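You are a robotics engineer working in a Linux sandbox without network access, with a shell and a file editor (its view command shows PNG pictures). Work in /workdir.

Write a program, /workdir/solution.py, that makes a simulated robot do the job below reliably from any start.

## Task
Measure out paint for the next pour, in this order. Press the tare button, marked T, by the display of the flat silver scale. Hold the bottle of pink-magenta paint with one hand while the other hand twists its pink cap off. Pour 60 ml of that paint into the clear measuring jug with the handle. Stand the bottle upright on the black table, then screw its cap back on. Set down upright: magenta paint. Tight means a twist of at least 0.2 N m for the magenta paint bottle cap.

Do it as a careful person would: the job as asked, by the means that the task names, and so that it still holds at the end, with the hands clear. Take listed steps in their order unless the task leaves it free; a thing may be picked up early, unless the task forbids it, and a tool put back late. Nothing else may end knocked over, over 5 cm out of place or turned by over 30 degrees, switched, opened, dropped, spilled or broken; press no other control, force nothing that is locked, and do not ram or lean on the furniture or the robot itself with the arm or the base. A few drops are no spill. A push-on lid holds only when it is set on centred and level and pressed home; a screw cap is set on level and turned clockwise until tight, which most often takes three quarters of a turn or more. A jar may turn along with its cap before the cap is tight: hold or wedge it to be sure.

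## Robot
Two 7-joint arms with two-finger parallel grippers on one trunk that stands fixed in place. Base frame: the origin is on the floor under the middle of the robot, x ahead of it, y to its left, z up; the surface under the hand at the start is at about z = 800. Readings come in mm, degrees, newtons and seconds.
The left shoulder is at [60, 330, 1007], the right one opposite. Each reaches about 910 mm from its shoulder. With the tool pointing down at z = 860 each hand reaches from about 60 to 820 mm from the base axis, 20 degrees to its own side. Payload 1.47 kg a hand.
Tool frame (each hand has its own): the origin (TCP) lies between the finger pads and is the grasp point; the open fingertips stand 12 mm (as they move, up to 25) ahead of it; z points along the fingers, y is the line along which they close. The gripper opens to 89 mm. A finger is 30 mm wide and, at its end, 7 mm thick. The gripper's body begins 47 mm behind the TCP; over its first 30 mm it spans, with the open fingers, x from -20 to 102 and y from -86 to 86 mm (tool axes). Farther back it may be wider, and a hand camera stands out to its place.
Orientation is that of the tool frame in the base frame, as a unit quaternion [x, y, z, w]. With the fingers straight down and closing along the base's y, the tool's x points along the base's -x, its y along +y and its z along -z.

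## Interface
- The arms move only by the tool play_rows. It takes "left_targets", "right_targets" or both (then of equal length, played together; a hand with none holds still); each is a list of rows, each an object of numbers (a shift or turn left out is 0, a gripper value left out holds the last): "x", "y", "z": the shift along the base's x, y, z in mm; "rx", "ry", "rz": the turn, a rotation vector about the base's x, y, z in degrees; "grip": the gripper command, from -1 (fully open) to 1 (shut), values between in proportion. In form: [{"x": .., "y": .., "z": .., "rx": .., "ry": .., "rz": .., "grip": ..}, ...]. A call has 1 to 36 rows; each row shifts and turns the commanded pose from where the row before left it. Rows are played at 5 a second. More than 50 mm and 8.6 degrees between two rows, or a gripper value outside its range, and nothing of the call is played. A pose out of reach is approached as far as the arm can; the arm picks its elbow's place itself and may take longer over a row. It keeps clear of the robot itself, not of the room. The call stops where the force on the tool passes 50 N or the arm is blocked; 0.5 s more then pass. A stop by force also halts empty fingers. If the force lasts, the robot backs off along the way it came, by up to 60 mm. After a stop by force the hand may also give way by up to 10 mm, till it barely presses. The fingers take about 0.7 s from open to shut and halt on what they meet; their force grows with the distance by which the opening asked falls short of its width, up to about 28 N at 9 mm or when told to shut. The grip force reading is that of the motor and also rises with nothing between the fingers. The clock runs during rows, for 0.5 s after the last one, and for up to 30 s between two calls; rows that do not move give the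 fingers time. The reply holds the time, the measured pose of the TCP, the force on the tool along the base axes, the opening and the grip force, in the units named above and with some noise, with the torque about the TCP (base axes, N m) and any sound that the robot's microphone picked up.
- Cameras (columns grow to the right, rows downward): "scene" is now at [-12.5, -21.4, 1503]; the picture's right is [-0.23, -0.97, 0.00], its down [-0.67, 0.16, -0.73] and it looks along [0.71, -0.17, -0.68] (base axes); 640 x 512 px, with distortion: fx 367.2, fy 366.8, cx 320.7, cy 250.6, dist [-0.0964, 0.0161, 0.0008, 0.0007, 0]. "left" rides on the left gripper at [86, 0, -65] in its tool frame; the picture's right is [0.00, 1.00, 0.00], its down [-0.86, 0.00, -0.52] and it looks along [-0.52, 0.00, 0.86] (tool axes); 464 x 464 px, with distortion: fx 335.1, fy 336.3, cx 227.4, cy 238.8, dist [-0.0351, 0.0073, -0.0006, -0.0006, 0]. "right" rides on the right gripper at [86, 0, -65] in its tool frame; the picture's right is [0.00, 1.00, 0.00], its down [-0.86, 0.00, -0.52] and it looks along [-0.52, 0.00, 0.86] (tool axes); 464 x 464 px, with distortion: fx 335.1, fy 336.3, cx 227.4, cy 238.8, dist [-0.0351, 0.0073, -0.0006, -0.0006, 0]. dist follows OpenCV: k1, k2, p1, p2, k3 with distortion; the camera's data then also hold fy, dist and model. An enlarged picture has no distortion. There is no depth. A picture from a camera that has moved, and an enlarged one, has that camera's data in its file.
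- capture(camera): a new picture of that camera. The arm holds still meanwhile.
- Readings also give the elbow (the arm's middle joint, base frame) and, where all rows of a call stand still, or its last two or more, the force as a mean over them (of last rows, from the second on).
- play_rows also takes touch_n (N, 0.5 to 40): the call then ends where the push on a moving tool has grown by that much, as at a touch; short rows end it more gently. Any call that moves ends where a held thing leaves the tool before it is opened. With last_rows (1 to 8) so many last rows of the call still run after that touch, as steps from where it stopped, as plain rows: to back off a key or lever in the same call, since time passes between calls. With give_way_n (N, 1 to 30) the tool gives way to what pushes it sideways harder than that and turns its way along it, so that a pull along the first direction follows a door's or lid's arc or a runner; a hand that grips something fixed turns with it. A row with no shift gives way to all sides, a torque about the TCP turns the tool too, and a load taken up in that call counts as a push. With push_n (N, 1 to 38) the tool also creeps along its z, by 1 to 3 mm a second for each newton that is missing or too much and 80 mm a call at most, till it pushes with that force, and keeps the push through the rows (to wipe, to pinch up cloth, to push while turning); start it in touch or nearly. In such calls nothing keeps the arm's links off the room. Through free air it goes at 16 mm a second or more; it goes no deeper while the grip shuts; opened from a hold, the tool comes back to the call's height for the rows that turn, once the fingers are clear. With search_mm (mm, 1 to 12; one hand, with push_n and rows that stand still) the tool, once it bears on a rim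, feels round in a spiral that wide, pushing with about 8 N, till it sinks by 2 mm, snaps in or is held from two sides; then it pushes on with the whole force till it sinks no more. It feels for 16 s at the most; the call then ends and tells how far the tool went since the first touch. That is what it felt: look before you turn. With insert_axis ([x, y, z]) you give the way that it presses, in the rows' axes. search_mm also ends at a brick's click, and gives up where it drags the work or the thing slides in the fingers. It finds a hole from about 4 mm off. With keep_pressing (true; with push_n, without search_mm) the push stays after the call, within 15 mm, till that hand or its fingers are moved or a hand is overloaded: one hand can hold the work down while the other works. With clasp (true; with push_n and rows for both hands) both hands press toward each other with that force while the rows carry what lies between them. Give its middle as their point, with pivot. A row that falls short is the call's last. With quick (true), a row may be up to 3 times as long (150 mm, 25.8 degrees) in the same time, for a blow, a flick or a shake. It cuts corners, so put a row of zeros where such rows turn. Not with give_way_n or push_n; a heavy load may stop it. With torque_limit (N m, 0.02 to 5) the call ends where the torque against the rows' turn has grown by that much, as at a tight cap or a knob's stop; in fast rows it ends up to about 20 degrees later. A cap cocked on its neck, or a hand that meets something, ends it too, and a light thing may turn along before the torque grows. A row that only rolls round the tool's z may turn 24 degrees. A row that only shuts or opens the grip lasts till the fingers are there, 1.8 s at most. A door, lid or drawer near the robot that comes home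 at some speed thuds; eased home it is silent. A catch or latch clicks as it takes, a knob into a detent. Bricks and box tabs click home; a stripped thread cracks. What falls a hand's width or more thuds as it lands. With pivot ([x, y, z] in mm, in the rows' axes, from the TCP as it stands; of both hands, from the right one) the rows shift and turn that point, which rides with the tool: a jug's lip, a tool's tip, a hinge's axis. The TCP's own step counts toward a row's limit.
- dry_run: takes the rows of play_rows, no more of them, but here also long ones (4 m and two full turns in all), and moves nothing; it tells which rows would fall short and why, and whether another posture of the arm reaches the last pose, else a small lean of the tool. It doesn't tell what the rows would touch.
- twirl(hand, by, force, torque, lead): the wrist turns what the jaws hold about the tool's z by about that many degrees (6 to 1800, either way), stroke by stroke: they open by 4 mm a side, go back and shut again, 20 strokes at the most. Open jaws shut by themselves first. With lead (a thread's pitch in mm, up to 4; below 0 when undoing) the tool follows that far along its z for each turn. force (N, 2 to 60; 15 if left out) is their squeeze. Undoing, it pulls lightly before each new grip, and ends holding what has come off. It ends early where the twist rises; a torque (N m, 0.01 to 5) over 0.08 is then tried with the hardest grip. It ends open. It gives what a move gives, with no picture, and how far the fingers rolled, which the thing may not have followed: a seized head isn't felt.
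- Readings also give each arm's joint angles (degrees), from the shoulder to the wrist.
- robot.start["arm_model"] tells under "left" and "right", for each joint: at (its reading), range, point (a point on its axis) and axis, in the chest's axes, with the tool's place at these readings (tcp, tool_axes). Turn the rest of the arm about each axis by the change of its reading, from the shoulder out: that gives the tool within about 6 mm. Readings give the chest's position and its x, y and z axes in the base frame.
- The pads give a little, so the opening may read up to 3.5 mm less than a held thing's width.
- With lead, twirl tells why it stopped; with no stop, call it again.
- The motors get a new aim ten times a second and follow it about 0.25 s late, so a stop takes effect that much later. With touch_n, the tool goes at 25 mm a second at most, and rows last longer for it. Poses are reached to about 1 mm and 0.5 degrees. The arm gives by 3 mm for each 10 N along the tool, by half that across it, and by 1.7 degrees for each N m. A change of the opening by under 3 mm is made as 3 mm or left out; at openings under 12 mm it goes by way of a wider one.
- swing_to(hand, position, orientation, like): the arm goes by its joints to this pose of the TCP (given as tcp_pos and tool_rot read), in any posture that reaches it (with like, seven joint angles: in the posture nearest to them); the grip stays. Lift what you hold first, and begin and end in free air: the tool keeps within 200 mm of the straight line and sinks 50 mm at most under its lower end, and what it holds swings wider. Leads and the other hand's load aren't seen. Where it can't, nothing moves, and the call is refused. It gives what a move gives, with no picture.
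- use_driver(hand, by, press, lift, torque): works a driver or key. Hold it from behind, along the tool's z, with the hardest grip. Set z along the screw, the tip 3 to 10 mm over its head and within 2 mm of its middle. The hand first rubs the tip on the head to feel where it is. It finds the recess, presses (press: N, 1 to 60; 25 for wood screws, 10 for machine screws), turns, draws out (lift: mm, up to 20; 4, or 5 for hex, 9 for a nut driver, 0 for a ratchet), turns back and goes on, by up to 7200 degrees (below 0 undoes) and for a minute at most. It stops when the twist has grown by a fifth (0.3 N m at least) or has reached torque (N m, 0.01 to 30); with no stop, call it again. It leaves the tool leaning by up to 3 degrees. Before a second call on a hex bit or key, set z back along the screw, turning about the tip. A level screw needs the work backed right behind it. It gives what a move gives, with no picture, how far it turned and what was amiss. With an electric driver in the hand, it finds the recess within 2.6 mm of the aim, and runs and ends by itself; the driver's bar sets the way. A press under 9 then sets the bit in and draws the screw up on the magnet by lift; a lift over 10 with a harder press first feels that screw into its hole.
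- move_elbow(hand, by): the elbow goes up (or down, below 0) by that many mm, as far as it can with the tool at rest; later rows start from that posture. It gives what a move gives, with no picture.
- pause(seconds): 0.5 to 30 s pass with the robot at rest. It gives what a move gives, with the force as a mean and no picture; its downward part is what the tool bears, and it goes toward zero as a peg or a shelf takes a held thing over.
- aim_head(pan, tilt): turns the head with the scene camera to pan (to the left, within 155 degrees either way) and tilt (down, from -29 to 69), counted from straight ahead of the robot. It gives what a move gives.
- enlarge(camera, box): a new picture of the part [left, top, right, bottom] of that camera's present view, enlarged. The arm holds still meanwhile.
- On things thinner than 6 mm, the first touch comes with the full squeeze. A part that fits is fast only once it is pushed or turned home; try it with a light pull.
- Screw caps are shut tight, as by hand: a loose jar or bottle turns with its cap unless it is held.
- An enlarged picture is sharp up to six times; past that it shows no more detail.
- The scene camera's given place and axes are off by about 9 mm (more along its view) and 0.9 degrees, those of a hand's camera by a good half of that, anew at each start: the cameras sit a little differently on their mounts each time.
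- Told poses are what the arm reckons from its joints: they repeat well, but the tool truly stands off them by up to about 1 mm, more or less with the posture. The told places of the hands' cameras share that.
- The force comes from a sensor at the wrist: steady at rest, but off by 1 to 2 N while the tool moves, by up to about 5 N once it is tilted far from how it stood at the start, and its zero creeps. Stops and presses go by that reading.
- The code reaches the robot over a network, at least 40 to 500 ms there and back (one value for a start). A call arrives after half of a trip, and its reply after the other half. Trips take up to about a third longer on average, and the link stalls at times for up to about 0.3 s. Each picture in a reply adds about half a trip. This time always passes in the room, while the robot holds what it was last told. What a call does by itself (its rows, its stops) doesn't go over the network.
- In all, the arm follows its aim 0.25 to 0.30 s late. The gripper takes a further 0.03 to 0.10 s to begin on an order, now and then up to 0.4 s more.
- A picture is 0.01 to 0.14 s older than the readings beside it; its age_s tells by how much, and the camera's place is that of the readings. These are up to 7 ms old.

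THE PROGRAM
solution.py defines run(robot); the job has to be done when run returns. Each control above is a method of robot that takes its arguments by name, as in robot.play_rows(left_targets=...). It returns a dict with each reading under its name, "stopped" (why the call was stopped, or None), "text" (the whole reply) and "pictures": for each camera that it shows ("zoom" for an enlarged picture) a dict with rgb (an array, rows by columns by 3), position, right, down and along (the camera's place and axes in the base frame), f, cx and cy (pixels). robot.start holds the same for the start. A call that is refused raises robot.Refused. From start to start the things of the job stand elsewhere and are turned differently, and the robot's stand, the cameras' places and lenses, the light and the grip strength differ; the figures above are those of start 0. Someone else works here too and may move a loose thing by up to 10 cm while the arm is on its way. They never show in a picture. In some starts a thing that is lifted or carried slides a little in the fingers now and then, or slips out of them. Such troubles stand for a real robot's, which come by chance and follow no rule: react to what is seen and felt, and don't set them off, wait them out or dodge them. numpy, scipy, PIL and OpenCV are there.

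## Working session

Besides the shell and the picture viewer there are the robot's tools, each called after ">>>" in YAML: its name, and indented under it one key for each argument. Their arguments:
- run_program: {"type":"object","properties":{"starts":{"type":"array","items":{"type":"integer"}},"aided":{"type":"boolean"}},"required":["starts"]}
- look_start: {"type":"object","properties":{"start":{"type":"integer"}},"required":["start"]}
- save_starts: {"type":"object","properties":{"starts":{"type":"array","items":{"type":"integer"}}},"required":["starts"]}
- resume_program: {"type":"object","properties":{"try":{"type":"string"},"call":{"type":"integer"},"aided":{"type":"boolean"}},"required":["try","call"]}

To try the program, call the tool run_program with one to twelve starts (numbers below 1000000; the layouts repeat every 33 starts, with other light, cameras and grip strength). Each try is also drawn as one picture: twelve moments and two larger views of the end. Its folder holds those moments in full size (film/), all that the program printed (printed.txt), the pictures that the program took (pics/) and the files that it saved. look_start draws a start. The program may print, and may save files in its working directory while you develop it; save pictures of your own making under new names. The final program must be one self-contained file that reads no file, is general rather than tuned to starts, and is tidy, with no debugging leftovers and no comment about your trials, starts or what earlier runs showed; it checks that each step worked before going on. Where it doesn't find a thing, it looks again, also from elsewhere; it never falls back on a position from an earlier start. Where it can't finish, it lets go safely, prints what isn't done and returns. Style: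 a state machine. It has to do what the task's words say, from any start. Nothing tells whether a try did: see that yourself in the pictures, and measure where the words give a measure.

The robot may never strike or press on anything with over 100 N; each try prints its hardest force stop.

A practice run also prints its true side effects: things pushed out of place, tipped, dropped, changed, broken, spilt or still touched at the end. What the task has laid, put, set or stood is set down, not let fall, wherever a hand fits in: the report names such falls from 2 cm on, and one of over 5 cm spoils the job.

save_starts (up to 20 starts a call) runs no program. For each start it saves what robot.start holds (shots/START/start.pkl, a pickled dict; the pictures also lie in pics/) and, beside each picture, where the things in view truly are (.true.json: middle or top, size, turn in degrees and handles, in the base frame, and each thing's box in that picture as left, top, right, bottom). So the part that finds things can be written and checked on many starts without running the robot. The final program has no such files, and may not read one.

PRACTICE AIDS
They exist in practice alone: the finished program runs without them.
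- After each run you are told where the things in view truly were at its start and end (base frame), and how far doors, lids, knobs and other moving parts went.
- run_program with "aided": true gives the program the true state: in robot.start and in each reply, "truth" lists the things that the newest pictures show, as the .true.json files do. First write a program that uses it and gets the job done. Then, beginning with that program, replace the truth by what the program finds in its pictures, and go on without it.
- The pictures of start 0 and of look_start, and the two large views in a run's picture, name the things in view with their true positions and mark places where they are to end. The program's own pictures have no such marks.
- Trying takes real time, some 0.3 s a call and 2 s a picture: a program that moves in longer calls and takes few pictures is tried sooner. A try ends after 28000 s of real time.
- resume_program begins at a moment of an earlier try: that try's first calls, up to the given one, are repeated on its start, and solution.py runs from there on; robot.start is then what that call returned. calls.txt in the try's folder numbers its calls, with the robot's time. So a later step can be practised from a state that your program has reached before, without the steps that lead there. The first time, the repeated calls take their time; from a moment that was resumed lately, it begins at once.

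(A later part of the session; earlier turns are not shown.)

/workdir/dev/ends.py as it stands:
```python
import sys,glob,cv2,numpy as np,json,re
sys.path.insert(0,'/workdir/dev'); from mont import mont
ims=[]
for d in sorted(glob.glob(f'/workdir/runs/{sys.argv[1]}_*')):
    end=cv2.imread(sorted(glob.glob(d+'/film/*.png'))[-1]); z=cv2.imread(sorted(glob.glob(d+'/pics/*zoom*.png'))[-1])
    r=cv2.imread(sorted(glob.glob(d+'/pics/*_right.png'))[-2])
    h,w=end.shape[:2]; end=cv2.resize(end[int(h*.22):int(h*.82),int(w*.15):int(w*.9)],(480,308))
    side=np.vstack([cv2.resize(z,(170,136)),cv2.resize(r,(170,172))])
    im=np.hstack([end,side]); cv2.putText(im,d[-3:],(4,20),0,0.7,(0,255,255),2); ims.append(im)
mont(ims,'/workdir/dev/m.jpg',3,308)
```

View /workdir/dev/m.jpg

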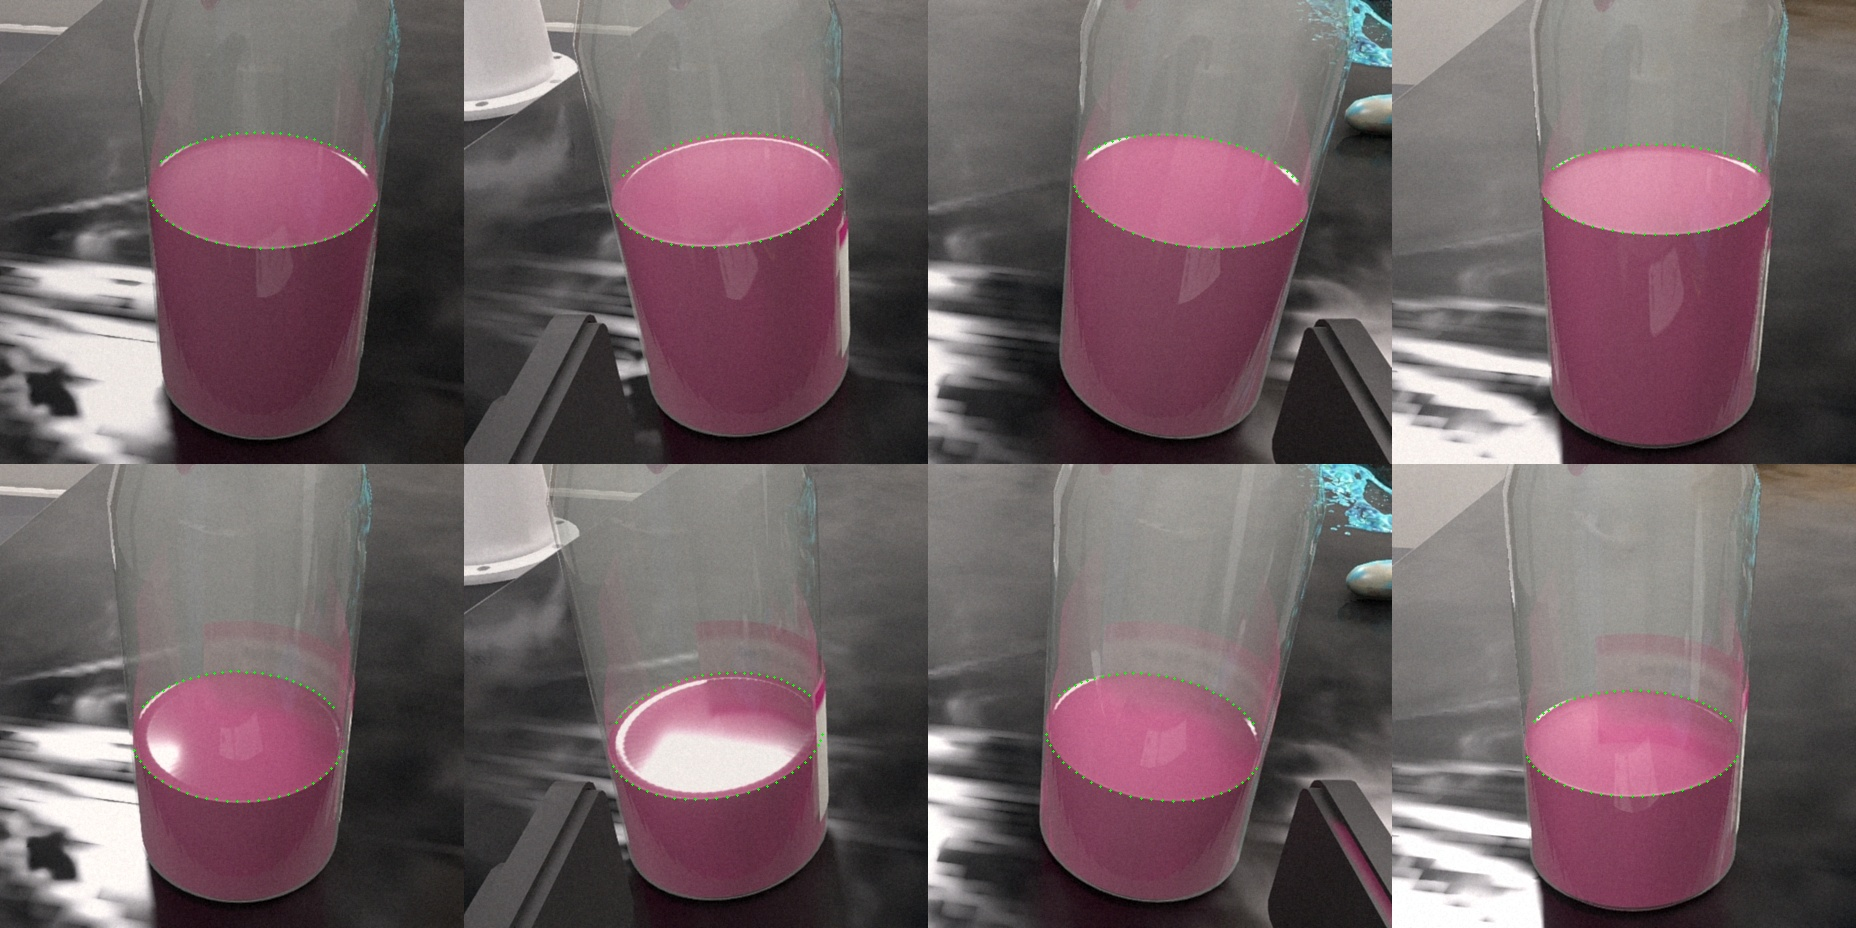

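```bash
cd /workdir; md5sum solution.py dev/final_v2.py runs/035_start122/solution.py
```

```text
0712b6baa7bfa9e94217288f64e4f7dd  solution.py
0712b6baa7bfa9e94217288f64e4f7dd  dev/final_v2.py
0712b6baa7bfa9e94217288f64e4f7dd  runs/035_start122/solution.py
```

>>> run_program:
  starts: [133,134,135,136,137,138,139,140,141,142,143]
  aided: false

```text
start 133: the program ran to its end; ended at 440 s after 254 calls; force stops 0; side effects: none; picture: runs/038_start133/film.png
truly, at the start (base frame, mm): scale tare button middle [394.0, -485.0, 819.0], slid to -0.0 (shut 0.0, open 2.0); magenta paint bottle middle [305.0, 21.0, 867.0], turned 167.0 degrees; measuring jug middle [498.0, -445.0, 890.0], turned -90.0 degrees; painting table middle [700.0, 400.0, 400.0], turned -90.0 degrees; magenta paint bottle cap middle [305.0, 21.0, 931.0], turned 167.0 degrees; aqua stirring stick middle [541.0, 62.0, 853.0], turned -107.0 degrees; aqua paint cup middle [545.0, 73.0, 840.0], turned -90.0 degrees; blue stirring stick middle [629.0, 117.0, 856.0], turned -35.0 degrees; painting spatula middle [581.0, 222.0, 810.0], turned -169.0 degrees; blue paint cup middle [612.0, 124.0, 840.0], turned -90.0 degrees
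truly, at the end (base frame, mm): scale tare button middle [394.0, -485.0, 819.0], slid to -0.0 (shut 0.0, open 2.0); magenta paint bottle middle [370.0, 25.0, 867.0], turned 170.0 degrees; measuring jug middle [498.0, -445.0, 890.0], turned -90.0 degrees; painting table middle [700.0, 400.0, 400.0], turned -90.0 degrees; magenta paint bottle cap middle [370.0, 25.0, 931.0], turned -91.0 degrees; aqua stirring stick middle [541.0, 62.0, 853.0], turned -107.0 degrees; aqua paint cup middle [545.0, 73.0, 840.0], turned -90.0 degrees; blue stirring stick middle [629.0, 117.0, 856.0], turned -35.0 degrees; blue paint cup middle [612.0, 124.0, 840.0], turned -90.0 degrees; painting spatula middle [581.0, 222.0, 810.0], turned -169.0 degrees; teal stirring stick middle [695.0, 73.0, 853.0], turned -77.0 degrees; teal paint cup middle [693.0, 84.0, 840.0], turned -90.0 degrees; plastic paint spreader middle [670.0, -130.0, 804.0], turned -20.0 degrees
truly, parts that move: scale tare button slides from 0 (shut) to 2 (open) mm: -0 at the start, -0 to 1.3 on the way, -0 at the end
The scale shows 58 g of paint.
The job is done.

start 134: the program ran to its end; ended at 411 s after 260 calls; force stops 0; side effects: none; picture: runs/038_start134/film.png
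truly, at the start (base frame, mm): scale tare button middle [444.0, -535.0, 819.0], slid to -0.0 (shut 0.0, open 2.0); magenta paint bottle middle [499.0, -52.0, 867.0], turned 0.0 degrees; measuring jug middle [548.0, -495.0, 890.0], turned -90.0 degrees; painting table middle [750.0, 350.0, 400.0], turned -90.0 degrees; magenta paint bottle cap middle [499.0, -52.0, 931.0], turned 0.0 degrees; aqua stirring stick middle [591.0, 12.0, 853.0], turned -107.0 degrees; aqua paint cup middle [595.0, 23.0, 840.0], turned -90.0 degrees
truly, at the end (base frame, mm): scale tare button middle [444.0, -535.0, 819.0], slid to -0.0 (shut 0.0, open 2.0); magenta paint bottle middle [417.0, -25.0, 867.0], turned -5.0 degrees; measuring jug middle [548.0, -495.0, 890.0], turned -90.0 degrees; painting table middle [750.0, 350.0, 400.0], turned -90.0 degrees; magenta paint bottle cap middle [417.0, -25.0, 931.0], turned 99.0 degrees; aqua paint cup middle [595.0, 23.0, 840.0], turned -90.0 degrees; blue stirring stick middle [679.0, 67.0, 856.0], turned -35.0 degrees; blue paint cup middle [662.0, 74.0, 840.0], turned -90.0 degrees; painting spatula middle [631.0, 172.0, 810.0], turned -169.0 degrees; teal stirring stick middle [745.0, 23.0, 853.0], turned -77.0 degrees; teal paint cup middle [743.0, 34.0, 840.0], turned -90.0 degrees; plastic paint spreader middle [720.0, -180.0, 804.0], turned -20.0 degrees
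truly, parts that move: scale tare button slides from 0 (shut) to 2 (open) mm: -0 at the start, -0 to 1.5 on the way, -0 at the end
The scale shows 59 g of paint.
The job is done.

start 135: the program ran to its end; ended at 376 s after 269 calls; force stops 0; side effects: none; picture: runs/038_start135/film.png
truly, at the start (base frame, mm): scale tare button middle [394.0, -485.0, 819.0], slid to -0.0 (shut 0.0, open 2.0); magenta paint bottle middle [386.0, -290.0, 867.0], turned -61.0 degrees; measuring jug middle [498.0, -445.0, 890.0], turned -90.0 degrees; painting table middle [700.0, 400.0, 400.0], turned -90.0 degrees; magenta paint bottle cap middle [386.0, -290.0, 931.0], turned -61.0 degrees; aqua stirring stick middle [541.0, 62.0, 853.0], turned -107.0 degrees; aqua paint cup middle [545.0, 73.0, 840.0], turned -90.0 degrees
truly, at the end (base frame, mm): scale tare button middle [394.0, -485.0, 819.0], slid to -0.0 (shut 0.0, open 2.0); magenta paint bottle middle [370.0, 25.0, 867.0], turned -66.0 degrees; measuring jug middle [498.0, -445.0, 890.0], turned -90.0 degrees; painting table middle [700.0, 400.0, 400.0], turned -90.0 degrees; magenta paint bottle cap middle [370.0, 25.0, 931.0], turned 35.0 degrees; aqua stirring stick middle [541.0, 62.0, 853.0], turned -107.0 degrees; aqua paint cup middle [545.0, 73.0, 840.0], turned -90.0 degrees; blue stirring stick middle [629.0, 117.0, 856.0], turned -35.0 degrees; blue paint cup middle [612.0, 124.0, 840.0], turned -90.0 degrees; painting spatula middle [581.0, 222.0, 810.0], turned -169.0 degrees; teal stirring stick middle [695.0, 73.0, 853.0], turned -77.0 degrees; teal paint cup middle [693.0, 84.0, 840.0], turned -90.0 degrees; plastic paint spreader middle [670.0, -130.0, 804.0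], turned -20.0 degrees
truly, parts that move: scale tare button slides from 0 (shut) to 2 (open) mm: -0 at the start, -0 to 1.3 on the way, -0 at the end
The scale shows 59 g of paint.
The job is done.

start 136: the program ran to its end; ended at 439 s after 267 calls; force stops 0; side effects: none; picture: runs/038_start136/film.png
truly, at the start (base frame, mm): scale tare button middle [394.0, -485.0, 819.0], slid to -0.0 (shut 0.0, open 2.0); magenta paint bottle middle [314.0, -178.0, 867.0], turned -92.0 degrees; measuring jug middle [498.0, -445.0, 890.0], turned -90.0 degrees; painting table middle [700.0, 400.0, 400.0], turned -90.0 degrees; magenta paint bottle cap middle [314.0, -178.0, 931.0], turned -92.0 degrees; aqua stirring stick middle [541.0, 62.0, 853.0], turned -107.0 degrees; aqua paint cup middle [545.0, 73.0, 840.0], turned -90.0 degrees; scale middle [480.0, -430.0, 809.0], turned -90.0 degrees
truly, at the end (base frame, mm): scale tare button middle [394.0, -485.0, 819.0], slid to -0.0 (shut 0.0, open 2.0); magenta paint bottle middle [367.0, 25.0, 867.0], turned -95.0 degrees; measuring jug middle [498.0, -445.0, 890.0], turned -90.0 degrees; painting table middle [700.0, 400.0, 400.0], turned -90.0 degrees; magenta paint bottle cap middle [367.0, 25.0, 931.0], turned 5.0 degrees; aqua stirring stick middle [541.0, 62.0, 853.0], turned -107.0 degrees; aqua paint cup middle [545.0, 73.0, 840.0], turned -90.0 degrees; blue stirring stick middle [629.0, 117.0, 856.0], turned -35.0 degrees; blue paint cup middle [612.0, 124.0, 840.0], turned -90.0 degrees; painting spatula middle [581.0, 222.0, 810.0], turned -169.0 degrees; teal stirring stick middle [695.0, 73.0, 853.0], turned -77.0 degrees; teal paint cup middle [693.0, 84.0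, 840.0], turned -90.0 degrees; plastic paint spreader middle [670.0, -130.0, 804.0], turned -20.0 degrees
truly, parts that move: scale tare button slides from 0 (shut) to 2 (open) mm: -0 at the start, -0 to 1.5 on the way, -0 at the end
The scale shows 59 g of paint.
The job is done.

start 137: the program ran to its end; ended at 426 s after 247 calls; force stops 0; side effects: none; picture: runs/038_start137/film.png
truly, at the start (base frame, mm): scale tare button middle [444.0, -485.0, 819.0], slid to -0.0 (shut 0.0, open 2.0); magenta paint bottle middle [371.0, -230.0, 867.0], turned -82.0 degrees; measuring jug middle [548.0, -445.0, 890.0], turned -90.0 degrees; painting table middle [750.0, 400.0, 400.0], turned -90.0 degrees; magenta paint bottle cap middle [371.0, -230.0, 931.0], turned -82.0 degrees; aqua stirring stick middle [591.0, 62.0, 853.0], turned -107.0 degrees; aqua paint cup middle [595.0, 73.0, 840.0], turned -90.0 degrees
truly, at the end (base frame, mm): scale tare button middle [444.0, -485.0, 819.0], slid to -0.0 (shut 0.0, open 2.0); magenta paint bottle middle [418.0, 25.0, 867.0], turned -95.0 degrees; measuring jug middle [548.0, -445.0, 890.0], turned -90.0 degrees; painting table middle [750.0, 400.0, 400.0], turned -90.0 degrees; magenta paint bottle cap middle [418.0, 25.0, 931.0], turned 5.0 degrees; aqua stirring stick middle [591.0, 62.0, 853.0], turned -107.0 degrees; aqua paint cup middle [595.0, 73.0, 840.0], turned -90.0 degrees; blue stirring stick middle [679.0, 117.0, 856.0], turned -35.0 degrees; blue paint cup middle [662.0, 124.0, 840.0], turned -90.0 degrees; painting spatula middle [631.0, 222.0, 810.0], turned -169.0 degrees; teal stirring stick middle [745.0, 73.0, 853.0], turned -77.0 degrees; teal paint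 cup middle [743.0, 84.0, 840.0], turned -90.0 degrees; plastic paint spreader middle [720.0, -130.0, 804.0], turned -20.0 degrees
truly, parts that move: scale tare button slides from 0 (shut) to 2 (open) mm: -0 at the start, -0 to 1.4 on the way, -0 at the end
The scale shows 59 g of paint.
The job is done.

start 138: the program ran to its end; ended at 444 s after 251 calls; force stops 0; side effects: none; picture: runs/038_start138/film.png
truly, at the start (base frame, mm): scale tare button middle [394.0, -435.0, 819.0], slid to -0.0 (shut 0.0, open 2.0); magenta paint bottle middle [467.0, -225.0, 867.0], turned -143.0 degrees; measuring jug middle [498.0, -395.0, 890.0], turned -90.0 degrees; painting table middle [700.0, 450.0, 400.0], turned -90.0 degrees; magenta paint bottle cap middle [467.0, -225.0, 931.0], turned -143.0 degrees
truly, at the end (base frame, mm): scale tare button middle [394.0, -435.0, 819.0], slid to -0.0 (shut 0.0, open 2.0); magenta paint bottle middle [371.0, 75.0, 867.0], turned -155.0 degrees; measuring jug middle [498.0, -395.0, 890.0], turned -90.0 degrees; painting table middle [700.0, 450.0, 400.0], turned -90.0 degrees; magenta paint bottle cap middle [371.0, 75.0, 931.0], turned -4.0 degrees; aqua paint cup middle [545.0, 123.0, 840.0], turned -90.0 degrees; blue stirring stick middle [629.0, 167.0, 856.0], turned -35.0 degrees; blue paint cup middle [612.0, 174.0, 840.0], turned -90.0 degrees; painting spatula middle [581.0, 272.0, 810.0], turned -169.0 degrees; teal stirring stick middle [695.0, 123.0, 853.0], turned -77.0 degrees; teal paint cup middle [693.0, 134.0, 840.0], turned -90.0 degrees
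truly, parts that move: scale tare button slides from 0 (shut) to 2 (open) mm: -0 at the start, -0 to 1.5 on the way, -0 at the end; torch gas knob turns from 0 (shut) to 90 (open) degrees: 0 at the start, 0 to 0 on the way, 0 at the end; torch igniter slides from 0 (shut) to 5 (open) mm: -0 at the start, -0 to -0 on the way, -0 at the end
The scale shows 59 g of paint.
The job is done.

start 139: the program ran to its end; ended at 449 s after 272 calls; force stops 0; side effects: none; picture: runs/038_start139/film.png
truly, at the start (base frame, mm): scale tare button middle [444.0, -485.0, 819.0], slid to -0.0 (shut 0.0, open 2.0); magenta paint bottle middle [558.0, -146.0, 867.0], turned -96.0 degrees; measuring jug middle [548.0, -445.0, 890.0], turned -90.0 degrees; painting table middle [750.0, 400.0, 400.0], turned -90.0 degrees; magenta paint bottle cap middle [558.0, -146.0, 931.0], turned -96.0 degrees; aqua stirring stick middle [591.0, 62.0, 853.0], turned -107.0 degrees; aqua paint cup middle [595.0, 73.0, 840.0], turned -90.0 degrees
truly, at the end (base frame, mm): scale tare button middle [444.0, -485.0, 819.0], slid to -0.0 (shut 0.0, open 2.0); magenta paint bottle middle [414.0, 25.0, 867.0], turned -95.0 degrees; measuring jug middle [548.0, -445.0, 890.0], turned -90.0 degrees; painting table middle [750.0, 400.0, 400.0], turned -90.0 degrees; magenta paint bottle cap middle [414.0, 25.0, 931.0], turned 3.0 degrees; aqua paint cup middle [595.0, 73.0, 840.0], turned -90.0 degrees; blue stirring stick middle [679.0, 117.0, 856.0], turned -35.0 degrees; blue paint cup middle [662.0, 124.0, 840.0], turned -90.0 degrees; painting spatula middle [631.0, 222.0, 810.0], turned -169.0 degrees; teal stirring stick middle [745.0, 73.0, 853.0],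 turned -77.0 degrees; teal paint cup middle [743.0, 84.0, 840.0], turned -90.0 degrees; plastic paint spreader middle [720.0, -130.0, 804.0], turned -20.0 degrees
truly, parts that move: scale tare button slides from 0 (shut) to 2 (open) mm: -0 at the start, -0 to 1.6 on the way, -0 at the end; torch gas knob turns from 0 (shut) to 90 (open) degrees: 0 at the start, 0 to 0 on the way, 0 at the end; torch igniter slides from 0 (shut) to 5 (open) mm: -0 at the start, -0 to -0 on the way, -0 at the end
The scale shows 62 g of paint.
The job is done.

start 140: the program ran to its end; ended at 409 s after 279 calls; force stops 0; side effects: none; picture: runs/038_start140/film.png
truly, at the start (base frame, mm): scale tare button middle [394.0, -485.0, 819.0], slid to -0.0 (shut 0.0, open 2.0); magenta paint bottle middle [269.0, -149.0, 867.0], turned -75.0 degrees; measuring jug middle [498.0, -445.0, 890.0], turned -90.0 degrees; painting table middle [700.0, 400.0, 400.0], turned -90.0 degrees; magenta paint bottle cap middle [269.0, -149.0, 931.0], turned -75.0 degrees; aqua stirring stick middle [541.0, 62.0, 853.0], turned -107.0 degrees; aqua paint cup middle [545.0, 73.0, 840.0], turned -90.0 degrees
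truly, at the end (base frame, mm): scale tare button middle [394.0, -485.0, 819.0], slid to -0.0 (shut 0.0, open 2.0); magenta paint bottle middle [369.0, 22.0, 867.0], turned -76.0 degrees; measuring jug middle [498.0, -445.0, 890.0], turned -90.0 degrees; painting table middle [700.0, 400.0, 400.0], turned -90.0 degrees; magenta paint bottle cap middle [369.0, 22.0, 931.0], turned 26.0 degrees; aqua stirring stick middle [541.0, 62.0, 853.0], turned -107.0 degrees; aqua paint cup middle [545.0, 73.0, 840.0], turned -90.0 degrees; blue stirring stick middle [629.0, 117.0, 856.0], turned -35.0 degrees; blue paint cup middle [612.0, 124.0, 840.0], turned -90.0 degrees; painting spatula middle [581.0, 222.0, 810.0], turned -169.0 degrees; teal stirring stick middle [695.0, 73.0, 853.0], turned -77.0 degrees; teal paint cup middle [693.0, 84.0, 840.0], turned -90.0 degrees; plastic paint spreader middle [670.0, -130.0, 804.0], turned -20.0 degrees
truly, parts that move: scale tare button slides from 0 (shut) to 2 (open) mm: -0 at the start, -0 to 1.6 on the way, -0 at the end
fetch bottle: the bottle slipped from the fingers
The scale shows 59 g of paint.
The job is done.

start 141: the program ran to its end; ended at 389 s after 267 calls; force stops 0; side effects: none; picture: runs/038_start141/film.png
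truly, at the start (base frame, mm): scale tare button middle [394.0, -485.0, 819.0], slid to -0.0 (shut 0.0, open 2.0); magenta paint bottle middle [551.0, -68.0, 867.0], turned 18.0 degrees; measuring jug middle [498.0, -445.0, 890.0], turned -90.0 degrees; painting table middle [700.0, 400.0, 400.0], turned -90.0 degrees; magenta paint bottle cap middle [551.0, -68.0, 931.0], turned 18.0 degrees; aqua stirring stick middle [541.0, 62.0, 853.0], turned -107.0 degrees; aqua paint cup middle [545.0, 73.0, 840.0], turned -90.0 degrees; blue stirring stick middle [629.0, 117.0, 856.0], turned -35.0 degrees; painting spatula middle [581.0, 222.0, 810.0], turned -169.0 degrees; blue paint cup middle [612.0, 124.0, 840.0], turned -90.0 degrees
truly, at the end (base frame, mm): scale tare button middle [394.0, -485.0, 819.0], slid to -0.0 (shut 0.0, open 2.0); magenta paint bottle middle [369.0, 25.0, 867.0], turned 24.0 degrees; measuring jug middle [498.0, -445.0, 890.0], turned -90.0 degrees; painting table middle [700.0, 400.0, 400.0], turned -90.0 degrees; magenta paint bottle cap middle [369.0, 25.0, 931.0], turned 117.0 degrees; aqua paint cup middle [545.0, 73.0, 840.0], turned -90.0 degrees; blue stirring stick middle [629.0, 117.0, 856.0], turned -35.0 degrees; blue paint cup middle [612.0, 124.0, 840.0], turned -90.0 degrees; painting spatula middle [581.0, 222.0, 810.0], turned -169.0 degrees; teal stirring stick middle [695.0, 73.0, 853.0], turned -77.0 degrees; teal paint cup middle [693.0, 84.0, 840.0], turned -90.0 degrees; plastic paint spreader middle [670.0, -130.0, 804.0], turned -20.0 degrees
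truly, parts that move: scale tare button slides from 0 (shut) to 2 (open) mm: -0 at the start, -0 to 1.5 on the way, -0 at the end; torch gas knob turns from 0 (shut) to 90 (open) degrees: 0 at the start, 0 to 0 on the way, 0 at the end
The scale shows 59 g of paint.
The job is done.

start 142: the program ran to its end; ended at 407 s after 276 calls; force stops 0; side effects: none; picture: runs/038_start142/film.png
truly, at the start (base frame, mm): scale tare button middle [444.0, -535.0, 819.0], slid to -0.0 (shut 0.0, open 2.0); magenta paint bottle middle [446.0, -316.0, 867.0], turned -180.0 degrees; measuring jug middle [548.0, -495.0, 890.0], turned -90.0 degrees; painting table middle [750.0, 350.0, 400.0], turned -90.0 degrees; magenta paint bottle cap middle [446.0, -316.0, 931.0], turned -180.0 degrees; aqua stirring stick middle [591.0, 12.0, 853.0], turned -107.0 degrees; aqua paint cup middle [595.0, 23.0, 840.0], turned -90.0 degrees; blue stirring stick middle [679.0, 67.0, 856.0], turned -35.0 degrees; painting spatula middle [631.0, 172.0, 810.0], turned -169.0 degrees; blue paint cup middle [662.0, 74.0, 840.0], turned -90.0 degrees
truly, at the end (base frame, mm): scale tare button middle [444.0, -535.0, 819.0], slid to -0.0 (shut 0.0, open 2.0); magenta paint bottle middle [419.0, -24.0, 867.0], turned 175.0 degrees; measuring jug middle [548.0, -495.0, 890.0], turned -90.0 degrees; painting table middle [750.0, 350.0, 400.0], turned -90.0 degrees; magenta paint bottle cap middle [419.0, -24.0, 931.0], turned -85.0 degrees; aqua stirring stick middle [591.0, 12.0, 853.0], turned -107.0 degrees; aqua paint cup middle [595.0, 23.0, 840.0], turned -90.0 degrees; blue stirring stick middle [679.0, 67.0, 856.0], turned -35.0 degrees; blue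 paint cup middle [662.0, 74.0, 840.0], turned -90.0 degrees; painting spatula middle [631.0, 172.0, 810.0], turned -169.0 degrees; teal stirring stick middle [745.0, 23.0, 853.0], turned -77.0 degrees; teal paint cup middle [743.0, 34.0, 840.0], turned -90.0 degrees; plastic paint spreader middle [720.0, -180.0, 804.0], turned -20.0 degrees
truly, parts that move: scale tare button slides from 0 (shut) to 2 (open) mm: -0 at the start, -0 to 1 on the way, -0 at the end; torch gas knob turns from 0 (shut) to 90 (open) degrees: 0 at the start, 0 to 0 on the way, 0 at the end; torch igniter slides from 0 (shut) to 5 (open) mm: -0 at the start, -0 to -0 on the way, -0 at the end
The scale shows 59 g of paint.
The job is done.

start 143: the program ran to its end; ended at 430 s after 283 calls; force stops 0; side effects: none; picture: runs/038_start143/film.png
truly, at the start (base frame, mm): scale tare button middle [444.0, -435.0, 819.0], slid to -0.0 (shut 0.0, open 2.0); magenta paint bottle middle [313.0, 43.0, 867.0], turned -120.0 degrees; measuring jug middle [548.0, -395.0, 890.0], turned -90.0 degrees; painting table middle [750.0, 450.0, 400.0], turned -90.0 degrees; magenta paint bottle cap middle [313.0, 43.0, 931.0], turned -120.0 degrees
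truly, at the end (base frame, mm): scale tare button middle [444.0, -435.0, 819.0], slid to -0.0 (shut 0.0, open 2.0); magenta paint bottle middle [419.0, 79.0, 867.0], turned -125.0 degrees; measuring jug middle [548.0, -395.0, 890.0], turned -90.0 degrees; painting table middle [750.0, 450.0, 400.0], turned -90.0 degrees; magenta paint bottle cap middle [419.0, 79.0, 931.0], turned -12.0 degrees; aqua paint cup middle [595.0, 123.0, 840.0], turned -90.0 degrees; blue stirring stick middle [679.0, 167.0, 856.0], turned -35.0 degrees; blue paint cup middle [662.0, 174.0, 840.0], turned -90.0 degrees; painting spatula middle [631.0, 272.0, 810.0], turned -169.0 degrees; teal stirring stick middle [745.0, 123.0, 853.0], turned -77.0 degrees; teal paint cup middle [743.0, 134.0, 840.0], turned -90.0 degrees
truly, parts that move: scale tare button slides from 0 (shut) to 2 (open) mm: -0 at the start, -0 to 1.6 on the way, -0 at the end
The scale shows 61 g of paint.
The job is done.
```

```bash
cd /workdir; python3 dev/ends.py 038; md5sum solution.py runs/038_start143/solution.py; grep -n -E "open\(|import |truth|start[0-9]" solution.py | grep -v -E "\.open\(|def open"
```

```text
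0712b6baa7bfa9e94217288f64e4f7dd  solution.py
0712b6baa7bfa9e94217288f64e4f7dd  runs/038_start143/solution.py
6:from collections import Counter
8:import cv2
9:import numpy as np
10:from scipy.optimize import least_squares
11:from scipy.spatial.transform import Rotation
```

View /workdir/dev/m.jpg

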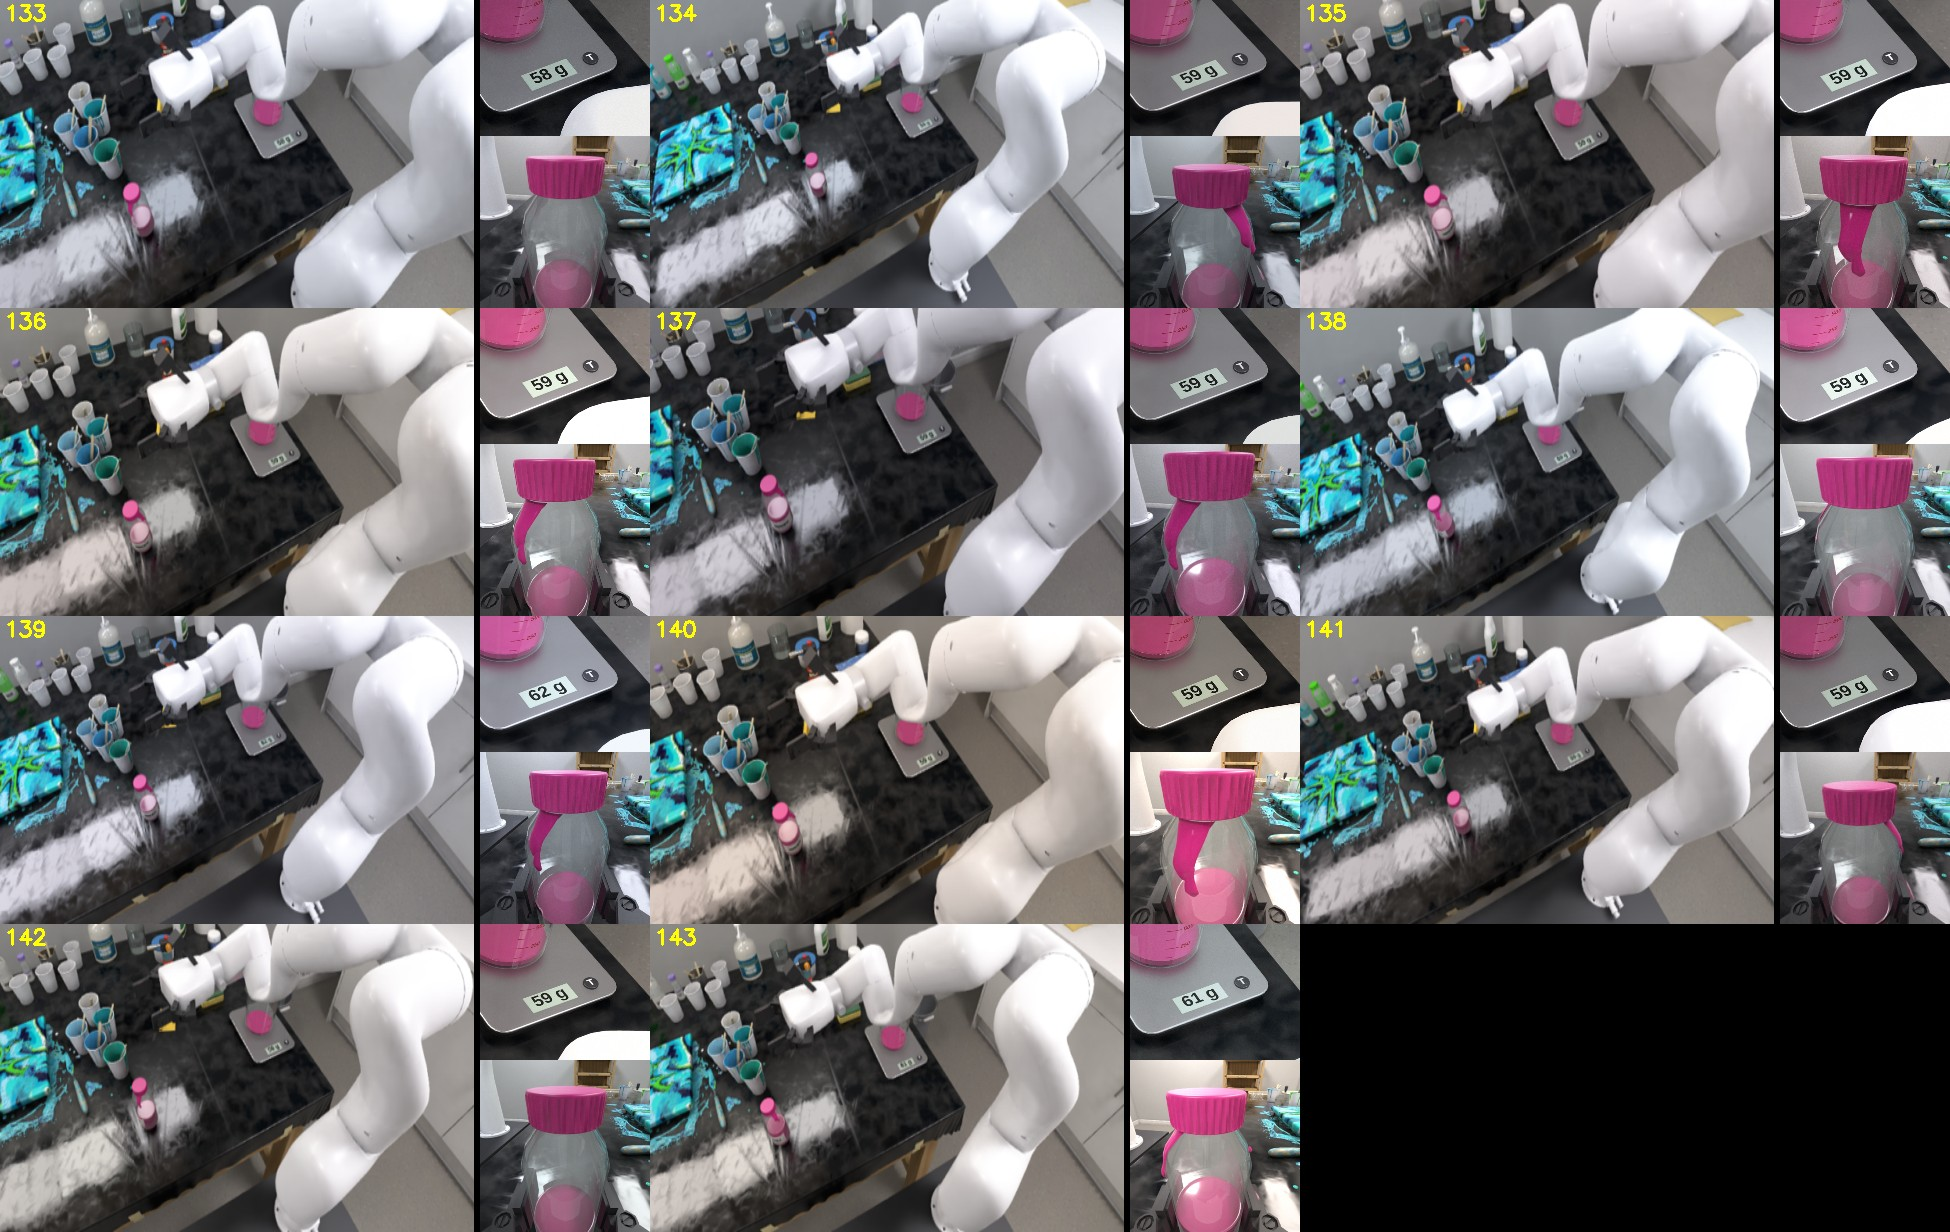

